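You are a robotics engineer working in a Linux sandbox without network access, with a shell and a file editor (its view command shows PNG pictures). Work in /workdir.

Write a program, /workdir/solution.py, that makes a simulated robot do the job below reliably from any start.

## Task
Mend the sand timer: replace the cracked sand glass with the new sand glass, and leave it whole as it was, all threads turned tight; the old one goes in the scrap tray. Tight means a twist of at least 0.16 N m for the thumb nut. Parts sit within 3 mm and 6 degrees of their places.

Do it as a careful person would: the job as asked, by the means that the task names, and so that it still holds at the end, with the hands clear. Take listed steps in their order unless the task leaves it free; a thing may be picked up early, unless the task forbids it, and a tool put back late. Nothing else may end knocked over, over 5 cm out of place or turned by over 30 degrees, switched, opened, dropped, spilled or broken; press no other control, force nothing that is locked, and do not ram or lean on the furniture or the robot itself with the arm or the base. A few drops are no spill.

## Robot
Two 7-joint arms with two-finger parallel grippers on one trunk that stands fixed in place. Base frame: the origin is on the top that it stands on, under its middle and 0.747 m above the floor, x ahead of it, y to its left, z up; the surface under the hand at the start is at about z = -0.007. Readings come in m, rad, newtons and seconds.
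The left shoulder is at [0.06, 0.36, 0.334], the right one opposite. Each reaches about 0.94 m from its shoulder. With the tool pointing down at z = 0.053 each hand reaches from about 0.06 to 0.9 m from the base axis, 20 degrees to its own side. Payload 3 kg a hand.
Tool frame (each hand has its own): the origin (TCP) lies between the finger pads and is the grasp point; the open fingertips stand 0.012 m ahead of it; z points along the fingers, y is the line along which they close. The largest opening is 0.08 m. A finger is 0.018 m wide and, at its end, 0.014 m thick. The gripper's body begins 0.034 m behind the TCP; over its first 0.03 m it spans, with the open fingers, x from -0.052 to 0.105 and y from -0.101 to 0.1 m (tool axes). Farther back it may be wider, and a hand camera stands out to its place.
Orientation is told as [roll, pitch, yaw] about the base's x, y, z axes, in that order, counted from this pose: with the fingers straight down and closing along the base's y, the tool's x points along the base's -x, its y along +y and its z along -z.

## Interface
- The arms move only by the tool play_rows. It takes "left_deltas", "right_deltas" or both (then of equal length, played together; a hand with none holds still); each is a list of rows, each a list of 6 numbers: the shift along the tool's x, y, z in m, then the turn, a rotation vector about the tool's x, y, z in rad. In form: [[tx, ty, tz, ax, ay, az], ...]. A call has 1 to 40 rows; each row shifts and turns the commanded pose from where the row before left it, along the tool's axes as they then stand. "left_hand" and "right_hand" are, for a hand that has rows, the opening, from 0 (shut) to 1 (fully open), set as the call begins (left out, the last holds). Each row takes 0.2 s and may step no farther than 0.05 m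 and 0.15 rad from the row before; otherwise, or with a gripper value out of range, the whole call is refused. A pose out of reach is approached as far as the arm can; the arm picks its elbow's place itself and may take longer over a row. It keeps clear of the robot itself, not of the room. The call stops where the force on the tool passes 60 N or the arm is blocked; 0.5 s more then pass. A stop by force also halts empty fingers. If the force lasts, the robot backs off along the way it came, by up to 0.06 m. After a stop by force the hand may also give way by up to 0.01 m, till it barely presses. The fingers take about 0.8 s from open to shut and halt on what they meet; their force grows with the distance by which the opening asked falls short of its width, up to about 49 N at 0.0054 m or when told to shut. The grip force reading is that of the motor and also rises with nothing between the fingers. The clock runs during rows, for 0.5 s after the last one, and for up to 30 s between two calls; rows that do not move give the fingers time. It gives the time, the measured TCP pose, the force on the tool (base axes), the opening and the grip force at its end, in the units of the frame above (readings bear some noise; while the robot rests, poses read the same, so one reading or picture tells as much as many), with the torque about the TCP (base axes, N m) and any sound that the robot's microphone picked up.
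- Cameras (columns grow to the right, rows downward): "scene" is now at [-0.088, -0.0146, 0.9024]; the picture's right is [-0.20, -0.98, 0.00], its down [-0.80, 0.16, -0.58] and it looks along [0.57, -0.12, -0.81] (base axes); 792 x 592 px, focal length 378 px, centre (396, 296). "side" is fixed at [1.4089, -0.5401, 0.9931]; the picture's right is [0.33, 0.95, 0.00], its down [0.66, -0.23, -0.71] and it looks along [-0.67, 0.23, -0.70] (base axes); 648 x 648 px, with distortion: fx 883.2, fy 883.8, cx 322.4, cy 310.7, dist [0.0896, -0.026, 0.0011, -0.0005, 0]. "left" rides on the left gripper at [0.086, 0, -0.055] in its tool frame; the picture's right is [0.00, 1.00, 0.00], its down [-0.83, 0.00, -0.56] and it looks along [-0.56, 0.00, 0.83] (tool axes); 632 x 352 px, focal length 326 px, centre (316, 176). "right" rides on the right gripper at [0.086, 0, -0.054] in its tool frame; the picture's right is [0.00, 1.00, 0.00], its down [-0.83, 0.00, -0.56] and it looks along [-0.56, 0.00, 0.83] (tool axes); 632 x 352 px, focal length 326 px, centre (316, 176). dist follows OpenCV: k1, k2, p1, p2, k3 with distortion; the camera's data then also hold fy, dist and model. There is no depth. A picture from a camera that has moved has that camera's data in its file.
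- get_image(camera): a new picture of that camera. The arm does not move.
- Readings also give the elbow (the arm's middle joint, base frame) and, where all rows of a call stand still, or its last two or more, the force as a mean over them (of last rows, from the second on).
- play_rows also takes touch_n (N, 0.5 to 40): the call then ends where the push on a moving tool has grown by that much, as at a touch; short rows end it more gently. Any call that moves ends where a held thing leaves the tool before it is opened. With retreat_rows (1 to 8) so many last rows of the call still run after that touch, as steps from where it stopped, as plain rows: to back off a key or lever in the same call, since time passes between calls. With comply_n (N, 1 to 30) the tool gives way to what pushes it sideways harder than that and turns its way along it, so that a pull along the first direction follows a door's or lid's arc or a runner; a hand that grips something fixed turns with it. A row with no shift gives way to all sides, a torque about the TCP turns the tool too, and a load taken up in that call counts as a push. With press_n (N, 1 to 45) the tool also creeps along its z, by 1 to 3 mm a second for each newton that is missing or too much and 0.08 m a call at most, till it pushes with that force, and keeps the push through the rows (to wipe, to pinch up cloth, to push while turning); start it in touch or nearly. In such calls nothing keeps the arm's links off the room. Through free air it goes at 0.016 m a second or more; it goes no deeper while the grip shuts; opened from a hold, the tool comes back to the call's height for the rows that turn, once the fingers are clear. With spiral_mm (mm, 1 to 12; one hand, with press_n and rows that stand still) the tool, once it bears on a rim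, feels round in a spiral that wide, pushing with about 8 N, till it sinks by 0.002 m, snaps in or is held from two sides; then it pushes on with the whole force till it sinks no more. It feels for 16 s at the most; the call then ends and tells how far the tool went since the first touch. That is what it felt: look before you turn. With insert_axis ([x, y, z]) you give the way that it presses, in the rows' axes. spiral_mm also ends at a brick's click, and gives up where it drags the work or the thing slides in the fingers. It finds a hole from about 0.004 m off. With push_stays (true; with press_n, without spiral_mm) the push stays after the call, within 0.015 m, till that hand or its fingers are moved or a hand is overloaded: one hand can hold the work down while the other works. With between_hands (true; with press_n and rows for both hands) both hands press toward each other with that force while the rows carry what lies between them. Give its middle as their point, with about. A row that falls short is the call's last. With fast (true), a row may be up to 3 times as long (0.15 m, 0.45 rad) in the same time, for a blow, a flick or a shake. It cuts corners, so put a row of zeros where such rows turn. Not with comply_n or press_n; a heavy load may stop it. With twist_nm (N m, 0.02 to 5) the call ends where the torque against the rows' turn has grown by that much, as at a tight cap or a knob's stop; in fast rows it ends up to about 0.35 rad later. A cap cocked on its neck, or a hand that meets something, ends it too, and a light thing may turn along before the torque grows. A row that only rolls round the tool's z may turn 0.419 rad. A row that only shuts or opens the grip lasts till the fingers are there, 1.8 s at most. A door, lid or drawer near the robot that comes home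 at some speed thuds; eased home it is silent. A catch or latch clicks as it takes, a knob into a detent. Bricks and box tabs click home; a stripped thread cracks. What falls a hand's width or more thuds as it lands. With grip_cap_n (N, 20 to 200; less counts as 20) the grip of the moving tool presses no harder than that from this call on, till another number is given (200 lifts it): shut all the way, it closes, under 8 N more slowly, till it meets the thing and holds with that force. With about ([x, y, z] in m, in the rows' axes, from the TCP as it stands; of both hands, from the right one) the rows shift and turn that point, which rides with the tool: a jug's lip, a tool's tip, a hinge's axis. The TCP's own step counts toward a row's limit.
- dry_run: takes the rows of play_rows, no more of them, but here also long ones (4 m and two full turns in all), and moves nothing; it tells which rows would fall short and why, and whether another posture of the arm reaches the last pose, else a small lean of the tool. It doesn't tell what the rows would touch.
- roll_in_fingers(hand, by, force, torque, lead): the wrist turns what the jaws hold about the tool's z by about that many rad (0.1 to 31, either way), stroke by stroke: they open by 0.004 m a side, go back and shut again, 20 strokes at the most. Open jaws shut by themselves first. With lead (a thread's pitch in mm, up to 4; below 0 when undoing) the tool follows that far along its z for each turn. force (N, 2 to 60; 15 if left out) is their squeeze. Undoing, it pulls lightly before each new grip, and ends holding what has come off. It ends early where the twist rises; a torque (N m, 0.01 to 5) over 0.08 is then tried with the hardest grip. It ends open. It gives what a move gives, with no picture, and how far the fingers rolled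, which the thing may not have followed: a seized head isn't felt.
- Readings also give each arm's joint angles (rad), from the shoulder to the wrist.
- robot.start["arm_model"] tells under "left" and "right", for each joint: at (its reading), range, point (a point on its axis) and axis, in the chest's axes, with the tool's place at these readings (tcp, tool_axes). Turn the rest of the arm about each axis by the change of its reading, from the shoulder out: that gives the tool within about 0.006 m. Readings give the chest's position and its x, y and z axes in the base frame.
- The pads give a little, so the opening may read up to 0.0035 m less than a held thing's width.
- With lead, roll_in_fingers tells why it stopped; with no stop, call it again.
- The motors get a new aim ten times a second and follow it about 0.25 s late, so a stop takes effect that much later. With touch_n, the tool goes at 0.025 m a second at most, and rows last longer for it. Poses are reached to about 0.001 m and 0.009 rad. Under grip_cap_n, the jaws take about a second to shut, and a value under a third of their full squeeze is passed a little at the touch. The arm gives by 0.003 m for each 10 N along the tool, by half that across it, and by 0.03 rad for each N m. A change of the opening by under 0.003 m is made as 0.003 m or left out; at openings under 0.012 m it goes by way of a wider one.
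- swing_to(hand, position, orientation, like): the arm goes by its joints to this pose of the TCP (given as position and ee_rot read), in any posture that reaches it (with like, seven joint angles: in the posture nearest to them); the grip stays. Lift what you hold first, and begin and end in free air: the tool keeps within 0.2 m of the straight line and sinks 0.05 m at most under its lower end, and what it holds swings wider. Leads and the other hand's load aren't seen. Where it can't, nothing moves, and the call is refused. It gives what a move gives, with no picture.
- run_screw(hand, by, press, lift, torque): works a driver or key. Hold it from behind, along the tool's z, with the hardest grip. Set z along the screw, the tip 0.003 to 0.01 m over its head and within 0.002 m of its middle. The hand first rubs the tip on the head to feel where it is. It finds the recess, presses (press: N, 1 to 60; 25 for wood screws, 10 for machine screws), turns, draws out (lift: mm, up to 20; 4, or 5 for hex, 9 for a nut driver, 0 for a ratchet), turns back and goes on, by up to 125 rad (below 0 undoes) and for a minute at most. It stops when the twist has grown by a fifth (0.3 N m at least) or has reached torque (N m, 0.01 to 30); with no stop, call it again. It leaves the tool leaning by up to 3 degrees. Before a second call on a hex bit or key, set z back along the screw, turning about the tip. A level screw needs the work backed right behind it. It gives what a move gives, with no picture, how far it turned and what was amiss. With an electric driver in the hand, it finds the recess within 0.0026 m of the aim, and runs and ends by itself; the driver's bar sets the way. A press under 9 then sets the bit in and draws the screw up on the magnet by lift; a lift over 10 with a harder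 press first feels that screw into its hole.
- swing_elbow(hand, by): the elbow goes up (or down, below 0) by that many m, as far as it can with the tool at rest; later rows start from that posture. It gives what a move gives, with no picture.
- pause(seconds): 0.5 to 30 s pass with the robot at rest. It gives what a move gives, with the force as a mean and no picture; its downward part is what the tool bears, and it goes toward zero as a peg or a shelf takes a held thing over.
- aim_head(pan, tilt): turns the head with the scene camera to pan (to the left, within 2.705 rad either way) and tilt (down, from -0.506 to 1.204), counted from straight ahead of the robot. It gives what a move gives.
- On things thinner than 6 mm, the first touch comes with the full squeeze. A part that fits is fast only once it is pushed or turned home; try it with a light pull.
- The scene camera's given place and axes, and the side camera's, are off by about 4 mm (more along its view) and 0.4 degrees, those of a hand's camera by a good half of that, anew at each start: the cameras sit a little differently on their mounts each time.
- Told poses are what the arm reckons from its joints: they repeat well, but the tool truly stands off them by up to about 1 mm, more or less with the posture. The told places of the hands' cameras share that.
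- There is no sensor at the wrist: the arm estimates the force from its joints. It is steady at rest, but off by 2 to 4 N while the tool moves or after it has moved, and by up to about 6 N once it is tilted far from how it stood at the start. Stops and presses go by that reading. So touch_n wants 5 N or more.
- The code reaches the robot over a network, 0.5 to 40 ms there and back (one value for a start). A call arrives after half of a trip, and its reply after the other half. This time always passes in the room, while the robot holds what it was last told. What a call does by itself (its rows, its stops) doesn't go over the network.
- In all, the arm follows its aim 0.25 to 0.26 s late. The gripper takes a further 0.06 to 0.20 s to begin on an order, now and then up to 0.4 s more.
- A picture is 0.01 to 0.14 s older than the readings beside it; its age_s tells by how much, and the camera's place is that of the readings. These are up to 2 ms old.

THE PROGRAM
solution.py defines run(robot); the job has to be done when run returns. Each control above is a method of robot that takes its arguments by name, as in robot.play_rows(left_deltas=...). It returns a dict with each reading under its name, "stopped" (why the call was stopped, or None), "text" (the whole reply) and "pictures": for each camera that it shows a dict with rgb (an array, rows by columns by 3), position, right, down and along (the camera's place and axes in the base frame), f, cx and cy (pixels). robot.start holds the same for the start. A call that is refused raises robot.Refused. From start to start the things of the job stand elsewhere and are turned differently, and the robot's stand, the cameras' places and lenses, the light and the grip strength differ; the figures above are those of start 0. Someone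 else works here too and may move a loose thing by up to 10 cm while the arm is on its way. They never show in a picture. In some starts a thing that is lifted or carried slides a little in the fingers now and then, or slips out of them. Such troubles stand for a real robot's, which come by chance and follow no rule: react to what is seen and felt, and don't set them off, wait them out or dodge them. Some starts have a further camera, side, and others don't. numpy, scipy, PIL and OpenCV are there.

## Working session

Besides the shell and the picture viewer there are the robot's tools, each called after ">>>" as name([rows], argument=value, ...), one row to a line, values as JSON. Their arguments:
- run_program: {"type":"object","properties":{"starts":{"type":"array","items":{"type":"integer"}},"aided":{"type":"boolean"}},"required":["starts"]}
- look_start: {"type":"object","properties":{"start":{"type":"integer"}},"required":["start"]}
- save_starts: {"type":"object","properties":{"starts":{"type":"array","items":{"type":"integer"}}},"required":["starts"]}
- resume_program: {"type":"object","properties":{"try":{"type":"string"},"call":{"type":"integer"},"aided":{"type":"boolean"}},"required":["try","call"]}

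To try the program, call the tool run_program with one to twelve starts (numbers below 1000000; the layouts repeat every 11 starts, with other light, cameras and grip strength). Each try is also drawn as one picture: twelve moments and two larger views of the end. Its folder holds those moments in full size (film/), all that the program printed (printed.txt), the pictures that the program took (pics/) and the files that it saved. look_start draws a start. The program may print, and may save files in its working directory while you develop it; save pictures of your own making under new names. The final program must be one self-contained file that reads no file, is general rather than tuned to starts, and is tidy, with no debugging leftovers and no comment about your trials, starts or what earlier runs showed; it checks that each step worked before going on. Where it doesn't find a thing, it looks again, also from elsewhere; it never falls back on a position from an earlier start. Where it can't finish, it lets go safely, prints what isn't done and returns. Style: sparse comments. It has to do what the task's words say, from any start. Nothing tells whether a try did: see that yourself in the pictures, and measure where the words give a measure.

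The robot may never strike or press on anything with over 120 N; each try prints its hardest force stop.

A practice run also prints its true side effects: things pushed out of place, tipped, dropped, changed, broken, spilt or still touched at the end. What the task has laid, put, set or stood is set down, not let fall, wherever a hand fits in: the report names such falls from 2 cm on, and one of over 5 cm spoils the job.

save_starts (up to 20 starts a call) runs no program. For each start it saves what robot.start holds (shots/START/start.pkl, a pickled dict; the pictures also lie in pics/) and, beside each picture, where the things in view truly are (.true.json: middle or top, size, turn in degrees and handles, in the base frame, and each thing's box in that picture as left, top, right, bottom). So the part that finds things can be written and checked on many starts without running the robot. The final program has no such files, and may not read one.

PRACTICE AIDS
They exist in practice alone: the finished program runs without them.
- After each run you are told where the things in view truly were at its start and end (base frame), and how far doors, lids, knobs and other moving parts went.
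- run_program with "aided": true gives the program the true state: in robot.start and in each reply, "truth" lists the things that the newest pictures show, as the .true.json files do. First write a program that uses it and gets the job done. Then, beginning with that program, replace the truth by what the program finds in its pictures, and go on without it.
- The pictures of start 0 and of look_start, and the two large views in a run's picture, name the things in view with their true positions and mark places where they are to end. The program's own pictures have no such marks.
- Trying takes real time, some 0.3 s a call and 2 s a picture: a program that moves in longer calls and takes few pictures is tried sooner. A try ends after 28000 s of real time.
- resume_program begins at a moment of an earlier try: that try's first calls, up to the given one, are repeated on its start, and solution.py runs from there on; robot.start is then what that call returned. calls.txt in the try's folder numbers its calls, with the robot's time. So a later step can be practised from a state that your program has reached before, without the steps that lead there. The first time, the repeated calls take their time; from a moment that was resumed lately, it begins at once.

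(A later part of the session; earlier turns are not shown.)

```bash
cd /workdir; sed -n 1,290p src/f_job.py
```

```text
# ---------------------------------------------------------------- the job

PITCH, THREAD, STROKE, TIGHT = 0.001, 0.0061, 2 * Arm.TWIST, 0.16
ANY_HEADING, ANY_TWIST, SIDES = np.arange(36) * TURN / 36, np.linspace(-2.2, 2.2, 23), np.arange(3) * TURN / 3
LEANING, MARGINS = turn_y(-0.95), (0.028, 0.018, 0.01)
Hold = namedtuple("Hold", "cost hand width opening held")


class Job:
    def __init__(self, robot):
        self.robot, self.readings = robot, dict(robot.start)
        self.arms = [Arm(robot, self.readings, side) for side in ("left", "right")]
        self.frame = Thing("timer", FRAME, 0.058, 0.183, 0.36, TURN / 3, PLATE_Z + 0.0247, 0.0258, 0.003)
        self.tray = Thing("scrap tray", TRAY, 0.1, 0.03, 0.5, math.pi)
        self.board = Thing("spares board", BOARD, 0.16, 0.014, 0.4, math.pi)
        self.nuts = [Thing(f"{which} thumb nut", NUT, 0.012, NUT_H, 0.45, 0, 0.0165, 0.023, 0.003)
                     for which in ("first", "second", "third")]
        self.plate = Thing("top plate", PLATE, 0.058, PLATE_H, 0.45, TURN / 3, 0.0237, 0.0258, 0.008)
        self.cup = Thing("cup", CUP, 0.025, CUP_H, 0.45, 0, 0.014, 0.0484, 0.0043)
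        self.old = Thing("cracked glass", GLASS, 0.024, GLASS_H, 0.28, 0, 0.118, 0.03, 0.007)
        self.new = Thing("new glass", GLASS + SAND, 0.024, GLASS_H, 0.35, 0, 0.118, 0.03, 0.007)
        for nut, post in zip(self.nuts, POSTS):
            nut.belongs(post + UP * NUT_Z, (0, 90, 180), [NUT_Z])
            nut.girths += [(0.005, nut.width, 180), (0.015, nut.width, 180)]
        self.plate.belongs(UP * PLATE_Z, (0, 17, 160, 180), [PLATE_Z, STUD_Z])
        self.cup.belongs(UP * CUP_Z, (0, 25, 90), [CUP_Z, SEAT_Z])
        self.cup.girths += [(0.003, self.cup.width, 180)]
        for glass in (self.old, self.new):
            glass.belongs(UP * SEAT_Z, (0, 15, 70, 90), [SEAT_Z])
            glass.girths += [(0.087, 0.046, 180), (0.029, 0.046, 180)]
        self.things = [self.frame, self.tray, self.board, self.plate, self.cup, self.old, self.new] + self.nuts
        self.fitted = {part: 0.0 for part in [self.old, self.cup, self.plate] + self.nuts}
        self.twists, self.missed = {}, []
        self.bench = self.arm = self.home = None

    # -------- what stands where

    def where(self, thing):
        if thing in self.fitted:
            return self.frame.pose @ upright(thing.seat + UP * self.fitted[thing])
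        return thing.pose

    def model(self, thing, rough=False):
        """The solids by which a thing is known. The timer's loose-fitting parts only serve for a rough search,
        and the little that shows of a stud above the plate counts threefold."""
        if thing is not self.frame:
            return thing.solids
        solids = FRAME + STUDS * 2 * (self.plate in self.fitted)
        for part, rise in self.fitted.items():
            if part in self.nuts:
                solids += moved(NUT, part.seat + UP * rise)
            elif part is self.plate and rough:
                solids += moved(DISC, part.seat)
            elif part in (self.plate, self.cup):
                solids += blind(moved(part.solids, part.seat))
        return solids

    def mistaken(self, thing, pose):
        """Whether another thing that looks the same is known to be at a pose."""
        middle = UP * thing.height / 2
        return any(np.linalg.norm(pose.apply(middle) - self.where(twin).apply(middle)) < thing.radius
                   for twin in self.things if twin is not thing and twin.height == thing.height)

    def obstacles(self, but=None):
        left_out = [but, *self.fitted] + [arm.load for arm in self.arms]
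        return [t.pose.apply(t.hull) for t in self.things if t.pose is not None and t not in left_out]

    def clearance(self, pose, but=None, arm=None, pad=0.015):
        return self.bench.clearance((arm or self.arm).underside(pose), self.obstacles(but), pad)

    def raised(self, pose, arm=None, gap=0.01):
        """A pose lifted clear of whatever stands under the arm."""
        rise = np.clip(gap - self.clearance(pose, arm=arm), 0, max(self.bench.z + 0.45 - pose.p[2], 0))
        return Pose(pose.p + UP * rise, pose.R)

    def head_view(self, pan=None):
        if pan is not None:
            self.readings.update(self.robot.aim_head(pan=pan, tilt=0.95))
        return View(self.robot.get_image(camera="scene")["pictures"]["scene"])

    def survey(self):
        for arm in self.arms:
            self.retire(arm)
        whole = self.model(self.frame, True)
        middle = np.array([0.5, 0.0, 0.0])
        for pan in (None, 0.0, -0.5, 0.5):
            view = self.head_view(pan)
            score, pose = search(view, whole, middle, 0.6, yaws(TURN / 3, 0.5), keep=6)[0]
            if score > self.frame.sure:
                self.frame.pose, self.bench = pose, Bench(view, pose.p)
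                self.tray.pose, self.new.pose = (self.spot_from_afar(view, thing) for thing in (self.tray, self.new))
                if self.tray.pose and self.new.pose:
                    score, pose = search(view, BOARD, self.new.pose.p, 0.12, yaws(math.pi, 0.06))[0]
                    self.board.pose = pose if score > self.board.sure else None
                    self.bench.map_out([self.frame, self.tray], self.new, self.board)
                    return
        raise Trouble("the timer, the tray and the new glass aren't all to be seen")

    def spot_from_afar(self, view, thing):
        found = search(view, self.model(thing, True), np.array([0.5, 0, self.bench.z]), 0.6, thing.turns, keep=10)
        found = [(score, pose) for score, pose in found if score > 0.9 * thing.sure]
        if thing is self.tray:
            rim = TRAY[0].profile
            found = [(score + 0.5 * self.bench.shows(self.bench.top, pose.apply(rim * [1.4, 1.3, 0.5])).mean()
                      - 0.5 * self.bench.shows(self.bench.top, pose.apply(rim * [0.6, 0.6, 0.5])).mean(), pose)
                     for score, pose in found]
        if thing is not self.frame:
            found = [(score, pose) for score, pose in found if np.linalg.norm(pose.p - self.frame.pose.p) > 0.05]
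        return max(found, key=FIRST)[1] if found else None

    def look(self):
        view = self.arm.look()
        if self.arm.load:
            for s in self.arm.load.solids:
                view.cover((view.hand @ self.arm.held).apply(
                    s.at + np.concatenate([ring(r + 0.002, z) for r, z in s.profile])))
        return view

    def recognise(self, view, thing, radius):
        """Move a thing to where a picture shows it, if that is within radius of its last place."""
        pose, solids, near, plate_score = thing.pose, self.model(thing), 0.008, 1.0
        if radius > 0.02:
            rough, rises = self.model(thing, True), (-0.008, 0.0, 0.008) if radius > 0.1 else (0.0,)
            found = search(view, rough, pose.p, radius, [pose.R @ R for R in thing.turns], rises, 6)
            pose = max(((score + 0.1 * math.log(len(view.hits(rough, pose)) + 1) - self.mistaken(thing, pose), pose)
                        for score, pose in found), key=FIRST)[1]
        if thing is self.frame and self.plate in self.fitted:
            plate_score, plate = search(view, moved(DISC, self.plate.seat) + blind(solids), pose.p, near)[0]
            pose, near = Pose(plate.p, pose.R), 0.002
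        score, pose = search(view, solids, pose.p, near, [pose.R @ R for R in yaws(thing.period, 0.03)], keep=3)[0]
        if min(score, plate_score) < thing.sure or self.mistaken(thing, pose):
            return False
        yaw = thing.pose.yaw + wrap(pose.yaw - thing.pose.yaw, thing.period or TURN)
        pose = upright(np.r_[pose.p[:2], thing.pose.p[2]], yaw)
        thing.pose = refine([view], solids, pose, [0.003, 0.003, 0, 0, 0, 0.05 * bool(thing.period)])[0]
        return True

    def overlooking(self, p, twist, height=0.34):
        """High over a place, leaning so that the camera looks nearly straight down; the elbow stays in front."""
        arm = self.arm
        outward = 0.07 * math.cos(twist - arm.sign * math.pi / 4)
        reach = np.clip(arm.reach(p) + outward, 0.32 + 0.48 * height, 0.73) - outward
        return arm.twisted(arm.around(reach, arm.bearing(p), self.bench.z + height), twist).nudged([0, 0, 0, 0, 0.35, 0])

    def seek(self, thing):
        """Look for a thing from high up and from several sides, then with the head."""
        for twist in np.array([0.8, 2.3, -0.8]) * self.arm.sign:
            self.travel(self.overlooking(thing.pose.p, twist))
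            if self.recognise(self.look(), thing, 0.14):
                return
        if thing.rests:
            raise thing.doubt("isn't where it was")
        self.retire(self.arm)
        pose = self.spot_from_afar(self.head_view(), thing)
        if pose is None:
            raise Trouble(f"the {thing.name} isn't to be seen")
        thing.pose = upright(np.r_[pose.p[:2], thing.pose.p[2]], pose.yaw)

    def sight(self, thing, station, radius=0.008):
        """Go to station(), a pose near the thing, until the thing is seen from there where it is thought to be."""
        for _ in range(5):
            self.travel(station())
            view, before = self.look(), thing.pose
            if not self.recognise(view, thing, radius):
                if not self.recognise(view, thing, 0.04):
                    self.seek(thing)
            elif np.linalg.norm(thing.pose.p - before.p) < 0.005 + radius / 8:
                return view
        raise thing.doubt("can't be made out")

    def pinpoint(self, thing, station):
        """Come to station() by way of a view at right angles, since a camera is sure only across its view."""
        arm, solids = self.arm, self.model(thing)
        for _ in range(3):
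            first = self.sight(thing, lambda: self.raised(station().nudged([0, 0, 0, 0, 0, arm.aside(station())])))
            self.travel(station())
            views, pose = [first, self.look()], thing.pose
            if thing is self.frame:
                turns = [pose.R @ turn_z(a) for a in np.arange(-3, 4) * 0.012]
                pose = sweep(views, solids, pose.p, 0.002, turns, [0.0], 0.08, 1.0)[0][0][1]
            else:
                shifts = np.outer(np.arange(-14, 15) * 0.001, unit(first.camera.p - pose.apply(UP * thing.height / 2)))
                pose = Pose(pose.p + shifts[views[1].scan(solids, pose, shifts, 2.5).argmax()], pose.R)
            pose = refine(views, solids, pose, [0.003, 0.003, 0.001, 0, 0, 0.05 * bool(thing.period)])[0]
            if min(view.score(solids, pose) for view in views) > 0.8 * thing.sure:
                level = abs(pose.p[2] - thing.pose.p[2]) < 0.002
                thing.pose = Pose(np.r_[pose.p[:2], thing.pose.p[2]], pose.R) if level else pose
                return views
            self.seek(thing)
        raise thing.doubt("can't be made out")

    # -------- getting about

    @staticmethod
    def outside(arm, pose):
        """The same lean with the wrist at half reach and high up, where it is free to bend and straighten."""
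        reach = 0.58 + arm.reach(pose.p) - arm.reach(pose.apply(UP * 0.2))
        above = arm.twisted(arm.around(reach, arm.bearing(pose.p), 0.33), arm.twist(pose))
        return Pose(above.p, above.R @ turn_z(-pose.yaw) @ pose.R)

    def retire(self, arm):
        goal = arm.twisted(arm.around(0.52, 0.5 * arm.sign, 0.42), arm.sign * math.pi / 4)
        if np.linalg.norm(arm.aim.p - goal.p) < 0.01:
            return
        if arm.aim.tilt > 0.5:
            self.travel(self.outside(arm, arm.aim), arm)
        if self.arm:
            self.travel(goal, arm)
        else:
            arm.move(goal, 0.045, 0.02)

    def travel(self, goal, arm=None):
        """Go to a pose, just high enough to clear everything on the way even if the load slides down a little."""
        arm = arm or self.arm
        distance = np.linalg.norm((goal.p - arm.aim.p)[:2])
        if distance > 0.015 or abs(arm.twist(goal) - arm.twist(arm.aim)) > 0.1:
            gap = 0.03 if arm.load and distance > 0.05 else 0.01
            way = np.array([self.raised(pose, arm, gap).p for pose in arm.path(arm.aim, goal, 30)])
            spans = np.linalg.norm(way[:, None, :2] - way[:, :2], axis=2)
            heights = (way[:, 2] - 0.8 * np.maximum(spans - 0.03, 0)).max(1)
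            arm.rise_to(heights[0])
            arm.square_elbow()
            arm.glide(Pose(np.r_[goal.p[:2], heights[-1]], goal.R), 0.035, heights)
            arm.square_elbow()
        arm.move(goal, 0.03, 0.002)

    def margin(self, pose, but, arm=None):
        """How much room the hand has all round at a pose; below zero, how deep it would go into something."""
        for pad in MARGINS + (0.003,):
            clearance = self.clearance(pose, but, arm, pad)
            if clearance > 0.004:
                return pad
        return 0.1 * clearance - 0.02

    def roomiest(self, p, headings, but, others=()):
        """The hand's pose at p with the most room and the least twist; the other headings serve if none has room."""
        def merit(heading):
            twist = self.arm.twist(upright(p, heading))
            return (self.margin(upright(p, heading), but) - 0.002 * abs(twist - self.arm.sign * 0.4)
                    + 0.02 * (heading in headings) - (abs(twist) > Arm.TWIST + 0.05))

        return upright(p, max([*headings, *others], key=merit))

    def use(self, *places, part=None):
        """Work with the arm that reaches these places best and has room to take the part."""
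        def strain(arm):
            reaches, room = np.array([arm.reach(p) for p in places]), 0.0
            if part and part not in self.fitted:
                room = max(self.margin(arm.twisted(part.pose.apply(UP * part.grip), t), part, arm) for t in ANY_TWIST)
            return (np.abs(reaches - 0.5).max() + 2 * (reaches.max() > 0.77) + 2 * arm.crowded(np.array(places)).any()
                    - 15 * room - 0.12 * (arm is self.arm))

        best, idle = sorted(self.arms, key=strain)
        self.retire(idle)
        self.switch_to(best)

    def switch_to(self, arm):
        if arm is not self.arm:
            for each in self.arms:
                self.retire(each)
            self.arm = arm
        if not arm.calibrated:
            self.calibrate()

    def calibrate(self):
        """Find how the hand's camera really sits, from three sides of the timer and a touch on it."""
        arm, frame = self.arm, self.frame
        solids = self.model(frame)
        for _ in range(3):
            self.seek(frame)
            self.travel(arm.twisted(frame.pose.apply(UP * 0.245), TURN / 3))
            views = [self.look()]
            for _ in range(2):
                arm.roll(-TURN / 3)
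                views.append(self.look())
            turns = [frame.pose.R @ turn_z(a) for a in (-0.06, 0, 0.06)]
            found = [search(v, solids, frame.pose.p, 0.018, turns, np.arange(-5, 6) * 0.003)[0] for v in views]
            if min(score for score, _ in found) > frame.sure:
                break
        else:
            raise Trouble("the timer can't be made out")
        terms = np.concatenate([np.c_[np.eye(3), -v.camera.R] for v in views] + [np.c_[np.zeros((3, 3)), np.eye(3) / 10]])
        x = np.linalg.lstsq(terms, np.concatenate([pose.p for _, pose in found] + [np.zeros(3)]), rcond=None)[0]
        arm.mount = upright(x[3:])
        for view in views:
            view.camera = view.camera @ arm.mount
        pose, rest = refine(views, solids, Pose(x[:3], found[0][1].R), [0.003] * 3 + [0, 0, 0.05], [0.002] * 3 + [0.005] * 3)
        first = not any(a.calibrated for a in self.arms)
```

```bash
cd /workdir; sed -n 290,500p src/f_job.py
```

```text
        first = not any(a.calibrated for a in self.arms)
        table = self.feel_table(pose) if first else frame.pose.p[2]
        arm.mount = arm.mount @ rest @ upright(UP @ views[0].camera.R * (table - pose.p[2]))
        frame.pose = upright(np.r_[pose.p[:2], table], pose.yaw)
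        arm.calibrated = True
        if first:
            self.realign(frame.pose.p - self.bench.landmark)

    def realign(self, shift):
        """The head camera is about as far off for everything as it was for the timer, unless that has been moved."""
        bench = self.bench
        shift = shift if np.linalg.norm(shift) < 0.03 else shift * UP
        bench.realign(shift)
        for thing, height in ((self.tray, 0), (self.board, 0), (self.new, 0.008)):
            if thing.pose:
                thing.pose = upright(np.r_[(thing.pose.p + shift)[:2], bench.z + height], thing.pose.yaw)
        bench.map_out([self.frame, self.tray], self.new, self.board)

    def feel_table(self, timer):
        arm, knob = self.arm, PLATE_Z + PLATE_H + Arm.TIP
        arm.jaws(0.0)
        arm.move(Pose(timer.apply(UP * (knob + 0.014)), arm.pose.R), 0.02, 0.002)
        if arm.lower(upright(timer.apply(UP * (knob - 0.016)))) < 0.001:
            raise Trouble("the timer's knob isn't felt where it is seen")
        table = arm.pose.p[2] - knob
        arm.rise_to(table + knob + 0.04)
        return table

    # -------- taking and setting down

    def headings(self, part):
        """Parts in the timer are held between two posts; so is the plate, from a side that lets it go back as it was."""
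        if part not in self.fitted and part is not self.plate:
            return ANY_HEADING
        return self.where(part).yaw + SIDES[np.abs(wrap(self.arm.twist(self.frame.pose) + SIDES)) < Arm.TWIST]

    def grasp(self, part):
        arm = self.arm
        arm.jaws(0.0)
        if abs(arm.read("opening") - part.width + 0.001) > 0.004:
            arm.jaws(part.opening)
            return False
        part.pose = self.where(part)
        held = arm.pose.inverse() @ part.pose
        arm.load, arm.held = part, upright(held.p * [1, 0, 1], held.yaw)
        return True

    def take(self, part):
        arm = self.arm
        if part in self.nuts and part in self.fitted:
            return self.unscrew(part)
        landmark = self.frame if part in self.fitted else part

        def station():
            hand = self.roomiest(self.where(part).apply(UP * part.grip), self.headings(part), landmark,
                                 ANY_HEADING if part is self.plate else ())
            if landmark is part and self.margin(hand, part) < 0:
                raise part.doubt("stands too close to something")
            return hand.nudged([0, 0, 0.06, 0, 0, 0])

        arm.jaws(max(part.opening, 0.035))
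        self.pinpoint(landmark, station)
        hand = upright(self.where(part).apply(UP * part.grip), arm.aim.yaw)
        arm.move(hand.nudged([0, 0, 0.02, 0, 0, 0]), 0.02, 0.0007)
        if arm.lower(hand) > 0.002 or not self.grasp(part):
            raise part.doubt("can't be gripped")
        self.fitted.pop(part, None)
        arm.shift(UP * 0.024, 8)
        arm.shift(UP * 0.02, 2)

    def gauge(self):
        """Measure how the load sits in the fingers; it may have slid down in them."""
        arm, part = self.arm, self.arm.load
        view = arm.look()
        view.camera = view.hand.inverse() @ view.camera
        shifts = np.array([(x, 0, z) for x in np.arange(-12, 13) for z in np.arange(-28, 9)]) * 5e-4
        scores = view.scan(part.solids, arm.held, shifts, 2.0) - np.abs(shifts) @ [25, 0, 6]
        pose = Pose(arm.held.p + shifts[scores.argmax()], arm.held.R)
        pose = refine([view], part.solids, pose, [3e-4, 2e-4, 0.002, 0.01, 0.01, 0.05 * bool(part.period)])[0]
        if view.score(part.solids, pose) > part.sure:
            arm.held = pose

    def set_down(self, goal, leeway):
        """Lower the load onto a pose and let go; if it is held up sooner or not at all, lift it again and say so."""
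        arm = self.arm
        hand = goal @ arm.held.inverse()
        top = max(arm.pose.p[2], hand.p[2] + leeway + 0.004)
        arm.move(Pose(np.r_[hand.p[:2], top], hand.R), 0.02, 0.001)
        arm.move(hand.nudged([0, 0, leeway + 0.004, 0, 0, 0]), 0.015, 0.0004)
        if arm.lower(hand.nudged([0, 0, -0.004, 0, 0, 0])) > 0.0065:
            self.gauge()
        if abs((arm.pose @ arm.held).p[2] - goal.p[2]) > 0.003:
            arm.rise_to(top, 0.01)
            return False
        self.let_go()
        return True

    def offset(self, view, part, pose, rises=(0.0,)):
        """How far from a pose a part between the open fingers is seen, in the hand's axes."""
        play = (part.opening - part.width) / 2 + 0.0015
        shifts = np.array([(x, y, z) for x in np.arange(-5, 6) * 5e-4 for y in np.arange(-play, play, 5e-4) for z in rises])
        return shifts[view.scan(part.solids, pose, shifts @ view.hand.R.T, 2.0).argmax()]

    def let_go(self):
        """Open the fingers and draw them off. A part may cling to a pad: a dip wipes it off, a new grip centres it."""
        arm, part, lift = self.arm, self.arm.load, 0.012
        part.pose, away = arm.pose @ arm.held, arm.aim.R[:, 2]
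        for attempt in range(5):
            arm.load = None
            arm.jaws(part.opening)
            arm.shift(-away * 0.001)
            arm.shift(away * (lift + 0.001), 3)
            _, aside, rise = self.offset(arm.look(), part, part.pose, (0.0, lift))
            if not rise and (abs(aside) < 0.0012 or attempt > 0):
                return
            arm.shift(-away * lift, 4)
            arm.jaws(part.width - 0.001)
            arm.load = part
        raise Trouble(f"the {part.name} clings to the fingers")

    def free_place(self, part, hulls, stances=(), lying=False):
        """The best bare place for a part, turned as the hand is to be; stances are further hand poses that need room."""
        arm, bench, radius, timer = self.arm, self.bench, part.radius, self.frame
        hulls = hulls + [timer.pose.p + timer.hull * [1.25, 1.25, 1]]
        places = bench.cells[::2, ::2][bench.room[::2, ::2] > radius + 0.012]
        gap = np.min([apart(places, hull) for hull in hulls], axis=0) - radius
        room, edge = (grid[bench.index(places)] for grid in (bench.room, bench.edge))
        reach, distance = (np.linalg.norm(places[:, :2] - p[:2], axis=1) for p in (arm.shoulder, timer.pose.p))
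        ways = np.linspace(timer.pose.p, places, 12)
        beyond = np.any([apart(ways, t.pose.apply(t.hull)) < -0.01 for t in (self.tray, self.board) if t.pose], axis=(0, 1))
        wants = [0.15 - np.abs(reach - 0.53), edge - 0.1, room - radius - 0.03 - 0.06 * lying, gap - 0.025 - 0.035 * lying,
                 2 * (distance - 0.15 - radius / 2)]
        cost = distance + 0.25 * beyond - 3 * np.minimum(wants, 0).sum(0)
        usable = np.flatnonzero((gap > 0.015) & (places[:, 0] > 0.2) & (reach > 0.29) & (reach < 0.76) & ~arm.crowded(places))
        twists = sorted(ANY_TWIST, key=lambda twist: abs(twist - 0.4 * arm.sign))
        ends = patch([-part.height / 2, part.height / 2], [0], 0) * lying

        def fits(points):
            return min(bench.room[bench.index(points)].min(), *(apart(points, hull).min() for hull in hulls)) > 0.02

        def clear(hand, pad):
            return bench.clearance(np.r_[arm.body(hand), arm.fingertips(hand, part.opening + 0.006)], hulls, pad) > 0.01

        for _, k, pad in sorted((cost[k] - 6 * pad, k, pad) for k in usable for pad in MARGINS):
            wrist = arm.body(upright(places[k] + UP * part.grip))[len(Arm.PALM):]
            for twist in twists if lying or bench.clearance(wrist, hulls, pad) > 0.01 else ():
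                spot = arm.twisted(places[k], twist)
                hands = [spot @ stance for stance in stances]
                if (all(map(arm.at_ease, hands)) and fits(spot.apply(ends)) and all(clear(hand, pad) for hand in hands)
                        and (lying or clear(spot @ upright(UP * part.grip), pad)) and all(map(arm.reaches, hands))):
                    return spot
        return None

    def put(self, part, place, heading):
        arm = self.arm
        goal = upright(place, heading + arm.held.yaw)
        self.travel((goal @ arm.held.inverse()).nudged([0, 0, 0.045, 0, 0, 0]))
        self.gauge()
        if not self.set_down(goal, 0.004):
            self.bench.avoid(place)
            raise part.doubt("doesn't come down flat")
        part.pose = upright(np.r_[part.pose.p[:2], place[2]], part.pose.yaw)
        arm.shift(UP * 0.04, 3)

    def park(self, part):
        """Set a part aside, leaving room for the larger ones that are still to come and for the glass in the tray."""
        hulls = self.obstacles() + [self.tray.pose.apply(self.old.hull)]
        for later in (self.plate, self.cup):
            if later in self.fitted and self.old in self.fitted and later.radius > part.radius:
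                spot = self.free_place(later, hulls)
                hulls += [spot.p + ring(max(later.radius, 0.043), later.height)] if spot else []
        spot = self.free_place(part, hulls) or self.free_place(part, self.obstacles())
        if not spot:
            raise Stuck(f"there is no room for the {part.name}")
        self.put(part, spot.p, spot.yaw)

    def scrap(self, part):
        arm, tray = self.arm, self.tray
        self.sight(tray, lambda: self.raised(arm.twisted(tray.pose.p, arm.sign * 0.8) @ upright([-0.04, 0, 0.18])), 0.1)
        place = tray.pose.apply(UP * 0.004)
        self.put(part, place, self.roomiest(place + UP * part.grip, ANY_HEADING, tray).yaw)

    def scrapped(self):
        if self.old in self.fitted or self.old is self.arm.load:
            return False
        skin = self.tray.pose.local(self.old.pose.apply(self.old.skin))
        return apart(skin, TRAY[0].profile).max() < 0 and skin[:, 2].min() < 0.012

    def fit(self, part):
        """Set the glass, the cup or the plate in its place in the timer."""
        arm, frame = self.arm, self.frame

        def station():
            p = frame.pose.apply(UP * (frame.height + 0.012 - arm.held.p[2]))
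            sides = frame.pose.yaw + SIDES - arm.held.yaw * (part is self.plate)
            return self.roomiest(p, sides[:1] if part is self.plate else sides, frame, sides)

        for _ in range(4):
            self.pinpoint(frame, station)
            hand = arm.aim
            self.gauge()
            yaw = hand.yaw + arm.held.yaw
            if part.period:
                yaw += wrap(frame.pose.yaw - yaw, part.period)
            leeway = 0.021 if part is self.plate else 0.01
            if self.set_down(upright(frame.pose.apply(part.seat), yaw), leeway):
                self.fitted[part] = 0.0
                arm.rise_to(frame.pose.p[2] + 0.23)
                return
        raise part.doubt("doesn't go into its place")
```

```bash
cd /workdir; cat src/g_nuts.py src/i_main.py
```

```text
    # -------- the nuts

    def at_nut(self, nut, twist, above=0.0):
        return self.arm.twisted(self.where(nut).apply(UP * (nut.grip + above)), twist)

    def inward(self, nut):
        return -unit(self.frame.pose.R @ (nut.seat * FLAT))

    def nut_rise(self, nut, views):
        """How high a nut stands over its seat in two crossed views."""
        pose, shifts = self.where(nut), np.outer(np.arange(-16, 17) * 2.5e-4, UP)
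        pose = Pose(pose.p + shifts[sum(view.scan(NUT, pose, shifts, 2.0) for view in views).argmax()], pose.R)
        pose = refine(views, NUT, pose, [5e-4, 5e-4, 0.002, 0, 0, 0])[0]
        if max(view.score(NUT, pose) for view in views) < 0.7 * nut.sure:
            raise nut.doubt("isn't seen on its stud")
        return self.frame.pose.local(pose.p)[2] - NUT_Z

    def reach_nut(self, nut, twist):
        arm = self.arm
        arm.jaws(nut.opening)
        views = self.pinpoint(self.frame, lambda: self.at_nut(nut, twist, 0.045))
        rise = self.nut_rise(nut, views)
        if abs(rise - self.fitted[nut]) > 0.0008:
            self.fitted[nut] = max(rise, 0.0)
        arm.move(self.at_nut(nut, twist, 0.02), 0.015, 0.001)
        if arm.lower(self.at_nut(nut, twist)) > 0.002:
            raise Trouble(f"the fingers don't go round the {nut.name}")

    def follow(self, part, views):
        """Find the timer again round the part that is between the fingers; returns how far it has swung."""
        before, axis = self.frame.pose, part.seat * FLAT
        rough, fine = (moved(self.model(self.frame, flag), -axis) for flag in (True, False))
        pivot = np.r_[self.arm.pose.p[:2], before.p[2]]
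        for span in (0.7, math.pi):
            turns = [turn_z(before.yaw + a) for a in np.arange(-span, span, 0.05)]
            poses = [refine(views, rough, pose, [0.002, 0.002, 0.001, 0, 0, 0.05])[0]
                     for view in views for _, pose in search(view, rough, pivot, 0.003, turns, keep=3)[:1]]
            score, pose = max(((np.mean([v.score(rough, pose) for v in views]), pose) for pose in poses), key=FIRST)
            if score > self.frame.sure:
                pose = refine(views, fine, Pose(np.r_[pose.p[:2], pivot[2]], pose.R), [0.001, 0.001, 0, 0, 0, 0.02])[0]
                self.frame.pose = pose @ upright(-axis)
                return wrap(pose.yaw - before.yaw)
        raise Trouble("the timer is lost from sight")

    def pinch(self, nut):
        if abs(self.arm.jaws(0.0) - nut.width) > 0.004:
            raise Trouble(f"the {nut.name} can't be gripped")

    def grip_nut(self, nut):
        """A light push down and toward the middle keeps all three feet on the table, so the timer doesn't swing."""
        arm = self.arm
        arm.move(upright(self.at_nut(nut, 0).p, arm.aim.yaw), 0.005)
        self.pinch(nut)
        arm.shift(0.0008 * self.inward(nut) - 0.0016 * UP)

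    def turn_nut(self, nut, angle, **options):
        stopped = self.arm.roll(angle, UP * angle / TURN * PITCH, **options)
        if stopped:
            raise Trouble(f"the {nut.name} doesn't turn: {stopped}")
        self.fitted[nut] = float(np.clip(self.fitted[nut] + angle / TURN * PITCH, 0, THREAD))

    def free_nut(self, nut):
        """Open the fingers till the nut stands midway between them; returns that picture."""
        arm = self.arm
        for _ in range(4):
            arm.jaws(nut.opening)
            view = self.look()
            if abs(self.offset(view, nut, upright(np.r_[arm.pose.p[:2], self.where(nut).p[2]]))[1]) < 0.0019:
                return view
            arm.jaws(nut.width - 0.001)
        raise Trouble(f"the {nut.name} clings to the fingers")

    def regrip(self, nut, twist):
        """Let a nut go and wind the wrist back; returns the timer's swing and the nut's height as they are seen."""
        arm = self.arm
        arm.shift((arm.pose.p - arm.aim.p) * FLAT)
        views = [self.free_nut(nut)]
        arm.wind(twist, UP * (self.at_nut(nut, 0).p[2] - arm.pose.p[2]))
        views.append(self.look())
        return self.follow(nut, views), self.nut_rise(nut, views)

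    def unscrew(self, nut):
        """Run a nut up its stud and lift it off. Strokes are short until the timer is seen not to swing along."""
        self.reach_nut(nut, -Arm.TWIST)
        if self.fitted[nut] > THREAD - 0.0008 and self.lift_nut(nut):
            return
        left, angle, swung = THREAD - self.fitted[nut] + 0.5 * PITCH, TURN / 12, 0.0
        for _ in range(24):
            self.grip_nut(nut)
            self.turn_nut(nut, angle)
            swing, rise = self.regrip(nut, -Arm.TWIST)
            left = max(left - (angle - swing) / TURN * PITCH, THREAD - rise - 0.0008)
            if left < 0 and self.lift_nut(nut):
                return
            angle, swung = (STROKE, swung) if abs(swing) < 0.15 else (TURN / 12, swung + abs(swing))
            if swung > 0.9:
                break
        raise Trouble(f"the {nut.name} doesn't come off")

    def lift_nut(self, nut):
        """Lift a nut a little, and on if the timer is felt and seen to stay behind."""
        arm, plate = self.arm, self.where(self.plate)
        arm.move(upright(self.at_nut(nut, 0).p, arm.aim.yaw), 0.005, 0.0007)
        if not self.grasp(nut):
            return False
        rise, idle, height = self.fitted.pop(nut), arm.read("ft_force")[2], arm.aim.p[2]
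        for _ in range(2):
            arm.shift(UP * 0.006, 3)
            if idle - arm.read("ft_force")[2] > 6:
                break
        else:
            score, seen = search(self.look(), DISC, plate.p, 0.004, rises=np.arange(-2, 14) * 0.001)[0]
            if score > 0.8 * self.plate.sure and seen.p[2] < plate.p[2] + 0.004:
                arm.shift(UP * 0.022, 4)
                return True
        arm.shift(UP * (height - 0.002 - arm.aim.p[2]), 5)
        self.fitted[nut], arm.load = rise, None
        self.regrip(nut, -Arm.TWIST)
        return False

    def start_nut(self, nut):
        """Set the held nut on its stud, feeling round if it lands on the tip, and give it its first turn."""
        arm, frame = self.arm, self.frame
        self.pinpoint(frame, lambda: arm.twisted(frame.pose.apply(nut.seat + UP * (0.035 + nut.grip)), Arm.TWIST))
        self.gauge()
        hand = upright(frame.pose.apply(nut.seat + UP * THREAD), arm.aim.yaw + arm.held.yaw) @ arm.held.inverse()
        for start in [UP * 0.007, *ring(0.0012, 0.007, 6)]:
            arm.move(Pose(hand.p + start, hand.R), 0.01, 0.0005)
            short = arm.lower(hand.nudged([0, 0, -0.003, 0, 0, 0]))
            if short < 0.0055:
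                break
        else:
            raise nut.doubt("doesn't go onto its stud")
        if short < 0.001:
            raise Trouble(f"the {nut.name} doesn't meet its stud")
        arm.shift(0.0006 * self.inward(nut) - 0.0008 * UP)
        self.fitted[nut], arm.load = THREAD, None
        self.turn_nut(nut, -STROKE, about=arm.held.p)
        self.regrip(nut, Arm.TWIST)

    def screw_on(self, nut):
        """Run a nut down its stud to just short of its seat."""
        if nut in self.fitted and not nut.astray:
            self.reach_nut(nut, Arm.TWIST)
        else:
            self.carry(nut, self.start_nut, self.frame)
        for count in range(14):
            flats = min(math.floor(12 * self.fitted[nut] / PITCH - 1.5), 9)
            if flats <= 0:
                return self.arm.shift(UP * 0.045, 3)
            self.grip_nut(nut)
            self.turn_nut(nut, -flats * TURN / 12)
            swing, rise = self.regrip(nut, Arm.TWIST)
            self.fitted[nut] -= swing / TURN * PITCH
            self.fitted[nut] = float(np.clip(self.fitted[nut], rise - 0.0012, rise + 0.0012))
            if swing < -0.3 and rise < 2 * PITCH:
                self.fitted[nut] = 0.0
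            if count > 2 and rise > THREAD - PITCH:
                break
        self.arm.shift(UP * 0.045, 3)
        self.unscrew(nut)
        raise Trouble(f"the {nut.name} doesn't run down its thread")

    # -------- with both hands

    def turn_timer(self, yaw):
        """Lift the timer a little by its knob and set it down turned, in the place where it first stood."""
        arm, frame = self.arm, self.frame

        def missing():
            return wrap(yaw - frame.pose.yaw)

        def station():
            poses = [frame.pose @ upright(UP * (frame.grip + 0.047), k * TURN / 6) for k in range(6)]
            poses = [pose for pose in poses if abs(arm.twist(pose)) < Arm.TWIST]
            return min(poses, key=lambda pose: abs(arm.twist(pose) + missing() / 2))

        for _ in range(4):
            if abs(missing()) < 0.06 and np.linalg.norm((self.home.p - frame.pose.p) * FLAT) < 0.012:
                return
            arm.jaws(frame.opening)
            self.pinpoint(frame, station)
            hand = upright(frame.pose.apply(UP * frame.grip), arm.aim.yaw)
            arm.move(hand.nudged([0, 0, 0.02, 0, 0, 0]), 0.015, 0.0007)
            if arm.lower(hand) > 0.002 or not self.grasp(frame):
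                raise Trouble("the timer's knob can't be gripped")
            angle, by = missing(), (self.home.p - frame.pose.p) * FLAT
            try:
                arm.shift(UP * 0.01, 4)
                arm.roll(angle, by, rate=0.12)
                arm.lower(hand)
            except Dropped:
                raise Trouble("the timer slipped out of the fingers") from None
            finally:
                pose, arm.load = arm.pose @ arm.held, None
                frame.pose = upright(np.r_[pose.p[:2], frame.pose.p[2]], pose.yaw)
            arm.jaws(frame.opening)
            self.follow(self.plate, [self.look()])
            arm.shift(UP * 0.045, 3)
        raise Trouble("the timer can't be turned")

    def beside(self, timer, nut, heading, back=0.0):
        """The helping hand's pose with its fingers on both sides of a nut; it leans away from the working hand."""
        return (upright(timer.apply(nut.seat + UP * self.fitted[nut]), heading)
                @ Pose(np.array([-0.004 - back, 0, 0.019 + back / 3]), LEANING))

    def stance(self, nut):
        """Which arm steadies the timer for a nut, at which other nut, and how the timer has to stand for that."""
        options = []
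        for helper, worker in (self.arms, self.arms[::-1]):
            other = self.nuts[(self.nuts.index(nut) - helper.sign) % 3]
            slant = math.atan2(*(nut.seat - other.seat)[1::-1])
            for angle in (0.95, 0.7, 1.2, 0.45):
                heading = helper.bearing(self.home.p) - helper.sign * angle
                timer = upright(self.home.p, heading - slant)
                room = min(self.clearance(self.beside(timer, other, heading, back), self.frame, helper, 0.035)
                           for back in (0, 0.03, 0.06, 0.13))
                cost = (100 * max(0.015 - room, 0) + 10 * max(worker.reach(timer.p) - 0.65, 0)
                        + abs(angle - 0.95) + 0.1 * (worker is not self.arm))
                options.append((cost, worker, helper, other, slant, timer))
        return min(options, key=FIRST)[1:]

    def steadied(self, nut, work, sense):
        """The timer is too light to bear a twist, so the other hand steadies it at the next nut and feels the twist there."""
        worker, helper, other, slant, timer = self.stance(nut)
        frame = self.frame
        self.switch_to(worker)
        self.turn_timer(timer.yaw)
        self.reach_nut(nut, worker.twist(upright(self.where(nut).p, frame.pose.yaw + slant + (6 - sense) * TURN / 12)))
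        heading = frame.pose.yaw + slant
        ready = self.beside(frame.pose, other, heading, 0.13)
        helper.jaws(0.04)
        if helper.aim.tilt < 0.5:
            self.travel(self.outside(helper, ready), helper)
        self.travel(ready, helper)
        try:
            helper.move(self.beside(frame.pose, other, heading, 0.025), 0.02, 0.001)
            helper.move(self.beside(frame.pose, other, heading), 0.005, 0.001)
            idle, lever = np.array(helper.read("ft_force")), sense * np.cross(frame.pose.R @ (nut.seat - other.seat), UP)
            helper.jaws(other.width + 0.003)
            work(nut, lambda: float((helper.read("ft_force") - idle) @ lever))
        finally:
            helper.jaws(0.04)
            helper.move(ready, 0.02)
        worker.shift(UP * 0.045, 3)

    def loosen(self, nut, felt):
        """Undo a nut till felt(), the twist on it, is gone."""
        arm = self.arm
        start = arm.twist(arm.aim)
        for stroke in range(8):
            self.pinch(nut)
            self.turn_nut(nut, TURN / 6, rate=0.07)
            twist = felt()
            arm.jaws(nut.opening)
            if stroke and twist < TIGHT:
                return
            arm.wind(start)
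        raise Trouble(f"the {nut.name} doesn't come loose")

    def tighten(self, nut, felt):
        """Turn a nut in short strokes till felt(), the twist on it, is twice what counts as tight.
        Less will do where the fingers slip on it stroke after stroke."""
        arm = self.arm
        start, most, slips = arm.twist(arm.aim), 0.0, 0
        for _ in range(28):
            self.pinch(nut)
            twist = 0.0
            while twist < 2 * TIGHT and start - arm.twist(arm.aim) < TURN / 6 - 0.01:
                self.turn_nut(nut, -TURN / (36 if max(twist, most) < 0.3 * TIGHT else 72))
                twist = max(twist, felt())
            arm.jaws(nut.opening)
            most, slips = (max(most, twist), slips + 1) if twist > 0.6 * TIGHT else (0.0, 0)
            if most >= max(2.25 - 0.25 * slips, 1.1) * TIGHT or slips == 9:
                self.twists[nut], self.fitted[nut] = most, 0.0
                return
            arm.wind(start)
        raise Trouble(f"the {nut.name} doesn't get tight")

    # -------- all of it

    def back_off(self):
        arm = self.arm
        arm.ease()
        if not arm.load and arm.read("gripper_force") > 5:
            arm.jaws(arm.read("opening") + 0.007)
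        arm.shift(arm.aim.R[:, 2] * np.clip(self.bench.z + 0.33 - arm.pose.p[2], 0, 0.045), 6)
        if arm.crowded(arm.pose.p):
            arm.shift(0.06 * unit(np.r_[arm.pose.p[:2] - arm.shoulder * [1, -1], 0]), 4)
        arm.square_elbow()

    def persist(self, step, *args):
        """Do a step; after a mishap, get clear and go at it again."""
        trouble = None
        for _ in range(7):
            try:
                if trouble and self.arm:
                    self.back_off()
                return step(*args)
            except Dropped:
                arm, part = self.arm, self.arm.load
                part.pose, arm.load = arm.pose @ arm.held, None
                trouble = part.doubt("slipped out of the fingers")
            except (Trouble, self.robot.Refused) as mishap:
                trouble = mishap
            print(f"Mishap: {trouble}")
        raise Stuck(trouble)

    def carry(self, part, put, to):
        if part.astray:
            self.recover(part)
        if self.arm.load is not part:
            self.use(self.where(part).p, to.pose.p, part=part)
            self.take(part)
        put(part)

    def discard(self):
        """Bring the cracked glass to the scrap tray, or see that it is still there."""
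        old = self.old
        if old.astray:
            self.recover(old)
        elif self.scrapped() and old.pose.tilt < 0.3:
            self.use(old.pose.p)
            self.travel(self.raised(self.arm.twisted(old.pose.p, self.arm.sign * 0.8) @ upright([-0.06, 0, 0.24])))
            if not self.recognise(self.look(), old, 0.008):
                raise old.doubt("isn't seen in the tray")
        if not self.scrapped():
            self.carry(old, self.scrap, self.tray)

    def mend(self):
        frame = self.frame
        self.survey()
        self.persist(self.use, frame.pose.p, self.tray.pose.p)
        self.home, main = frame.pose, self.arm
        for nut in self.nuts:
            self.persist(self.steadied, nut, self.loosen, 1)
        self.persist(self.switch_to, main)
        for part in self.nuts + [self.plate, self.cup]:
            self.persist(self.carry, part, self.park, frame)
        self.persist(self.discard)
        for part in (self.new, self.cup, self.plate):
            self.persist(self.carry, part, self.fit, frame)
        for nut in self.nuts:
            self.persist(self.screw_on, nut)
        for nut in reversed(self.nuts):
            self.persist(self.steadied, nut, self.tighten, -1)
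        self.persist(self.turn_timer, self.home.yaw)
        self.persist(self.discard)

    def unload(self):
        if self.arm:
            self.back_off()
            if self.arm.load:
                self.lay_down(self.arm.load)

    def leave(self):
        for arm in self.arms:
            self.retire(arm)

    def undone(self):
        return ([] if self.scrapped() and not self.old.astray else ["the cracked glass isn't in the scrap tray"]) + [
            f"the {part.name} isn't in its place" for part in (self.new, self.cup, self.plate) if part not in self.fitted] + [
            f"the {nut.name} isn't felt to be tight" for nut in self.nuts if self.twists.get(nut, 0) < TIGHT]


def run(robot):
    job = Job(robot)
    for stage in (job.mend, lambda: job.persist(job.unload), lambda: job.persist(job.leave)):
        try:
            stage()
        except (Stuck, Trouble, robot.Refused) as trouble:
            print(f"Stopped: {trouble}")
    print("Not done: " + "; ".join(job.undone()) if job.undone() else "The sand timer is mended.")
```

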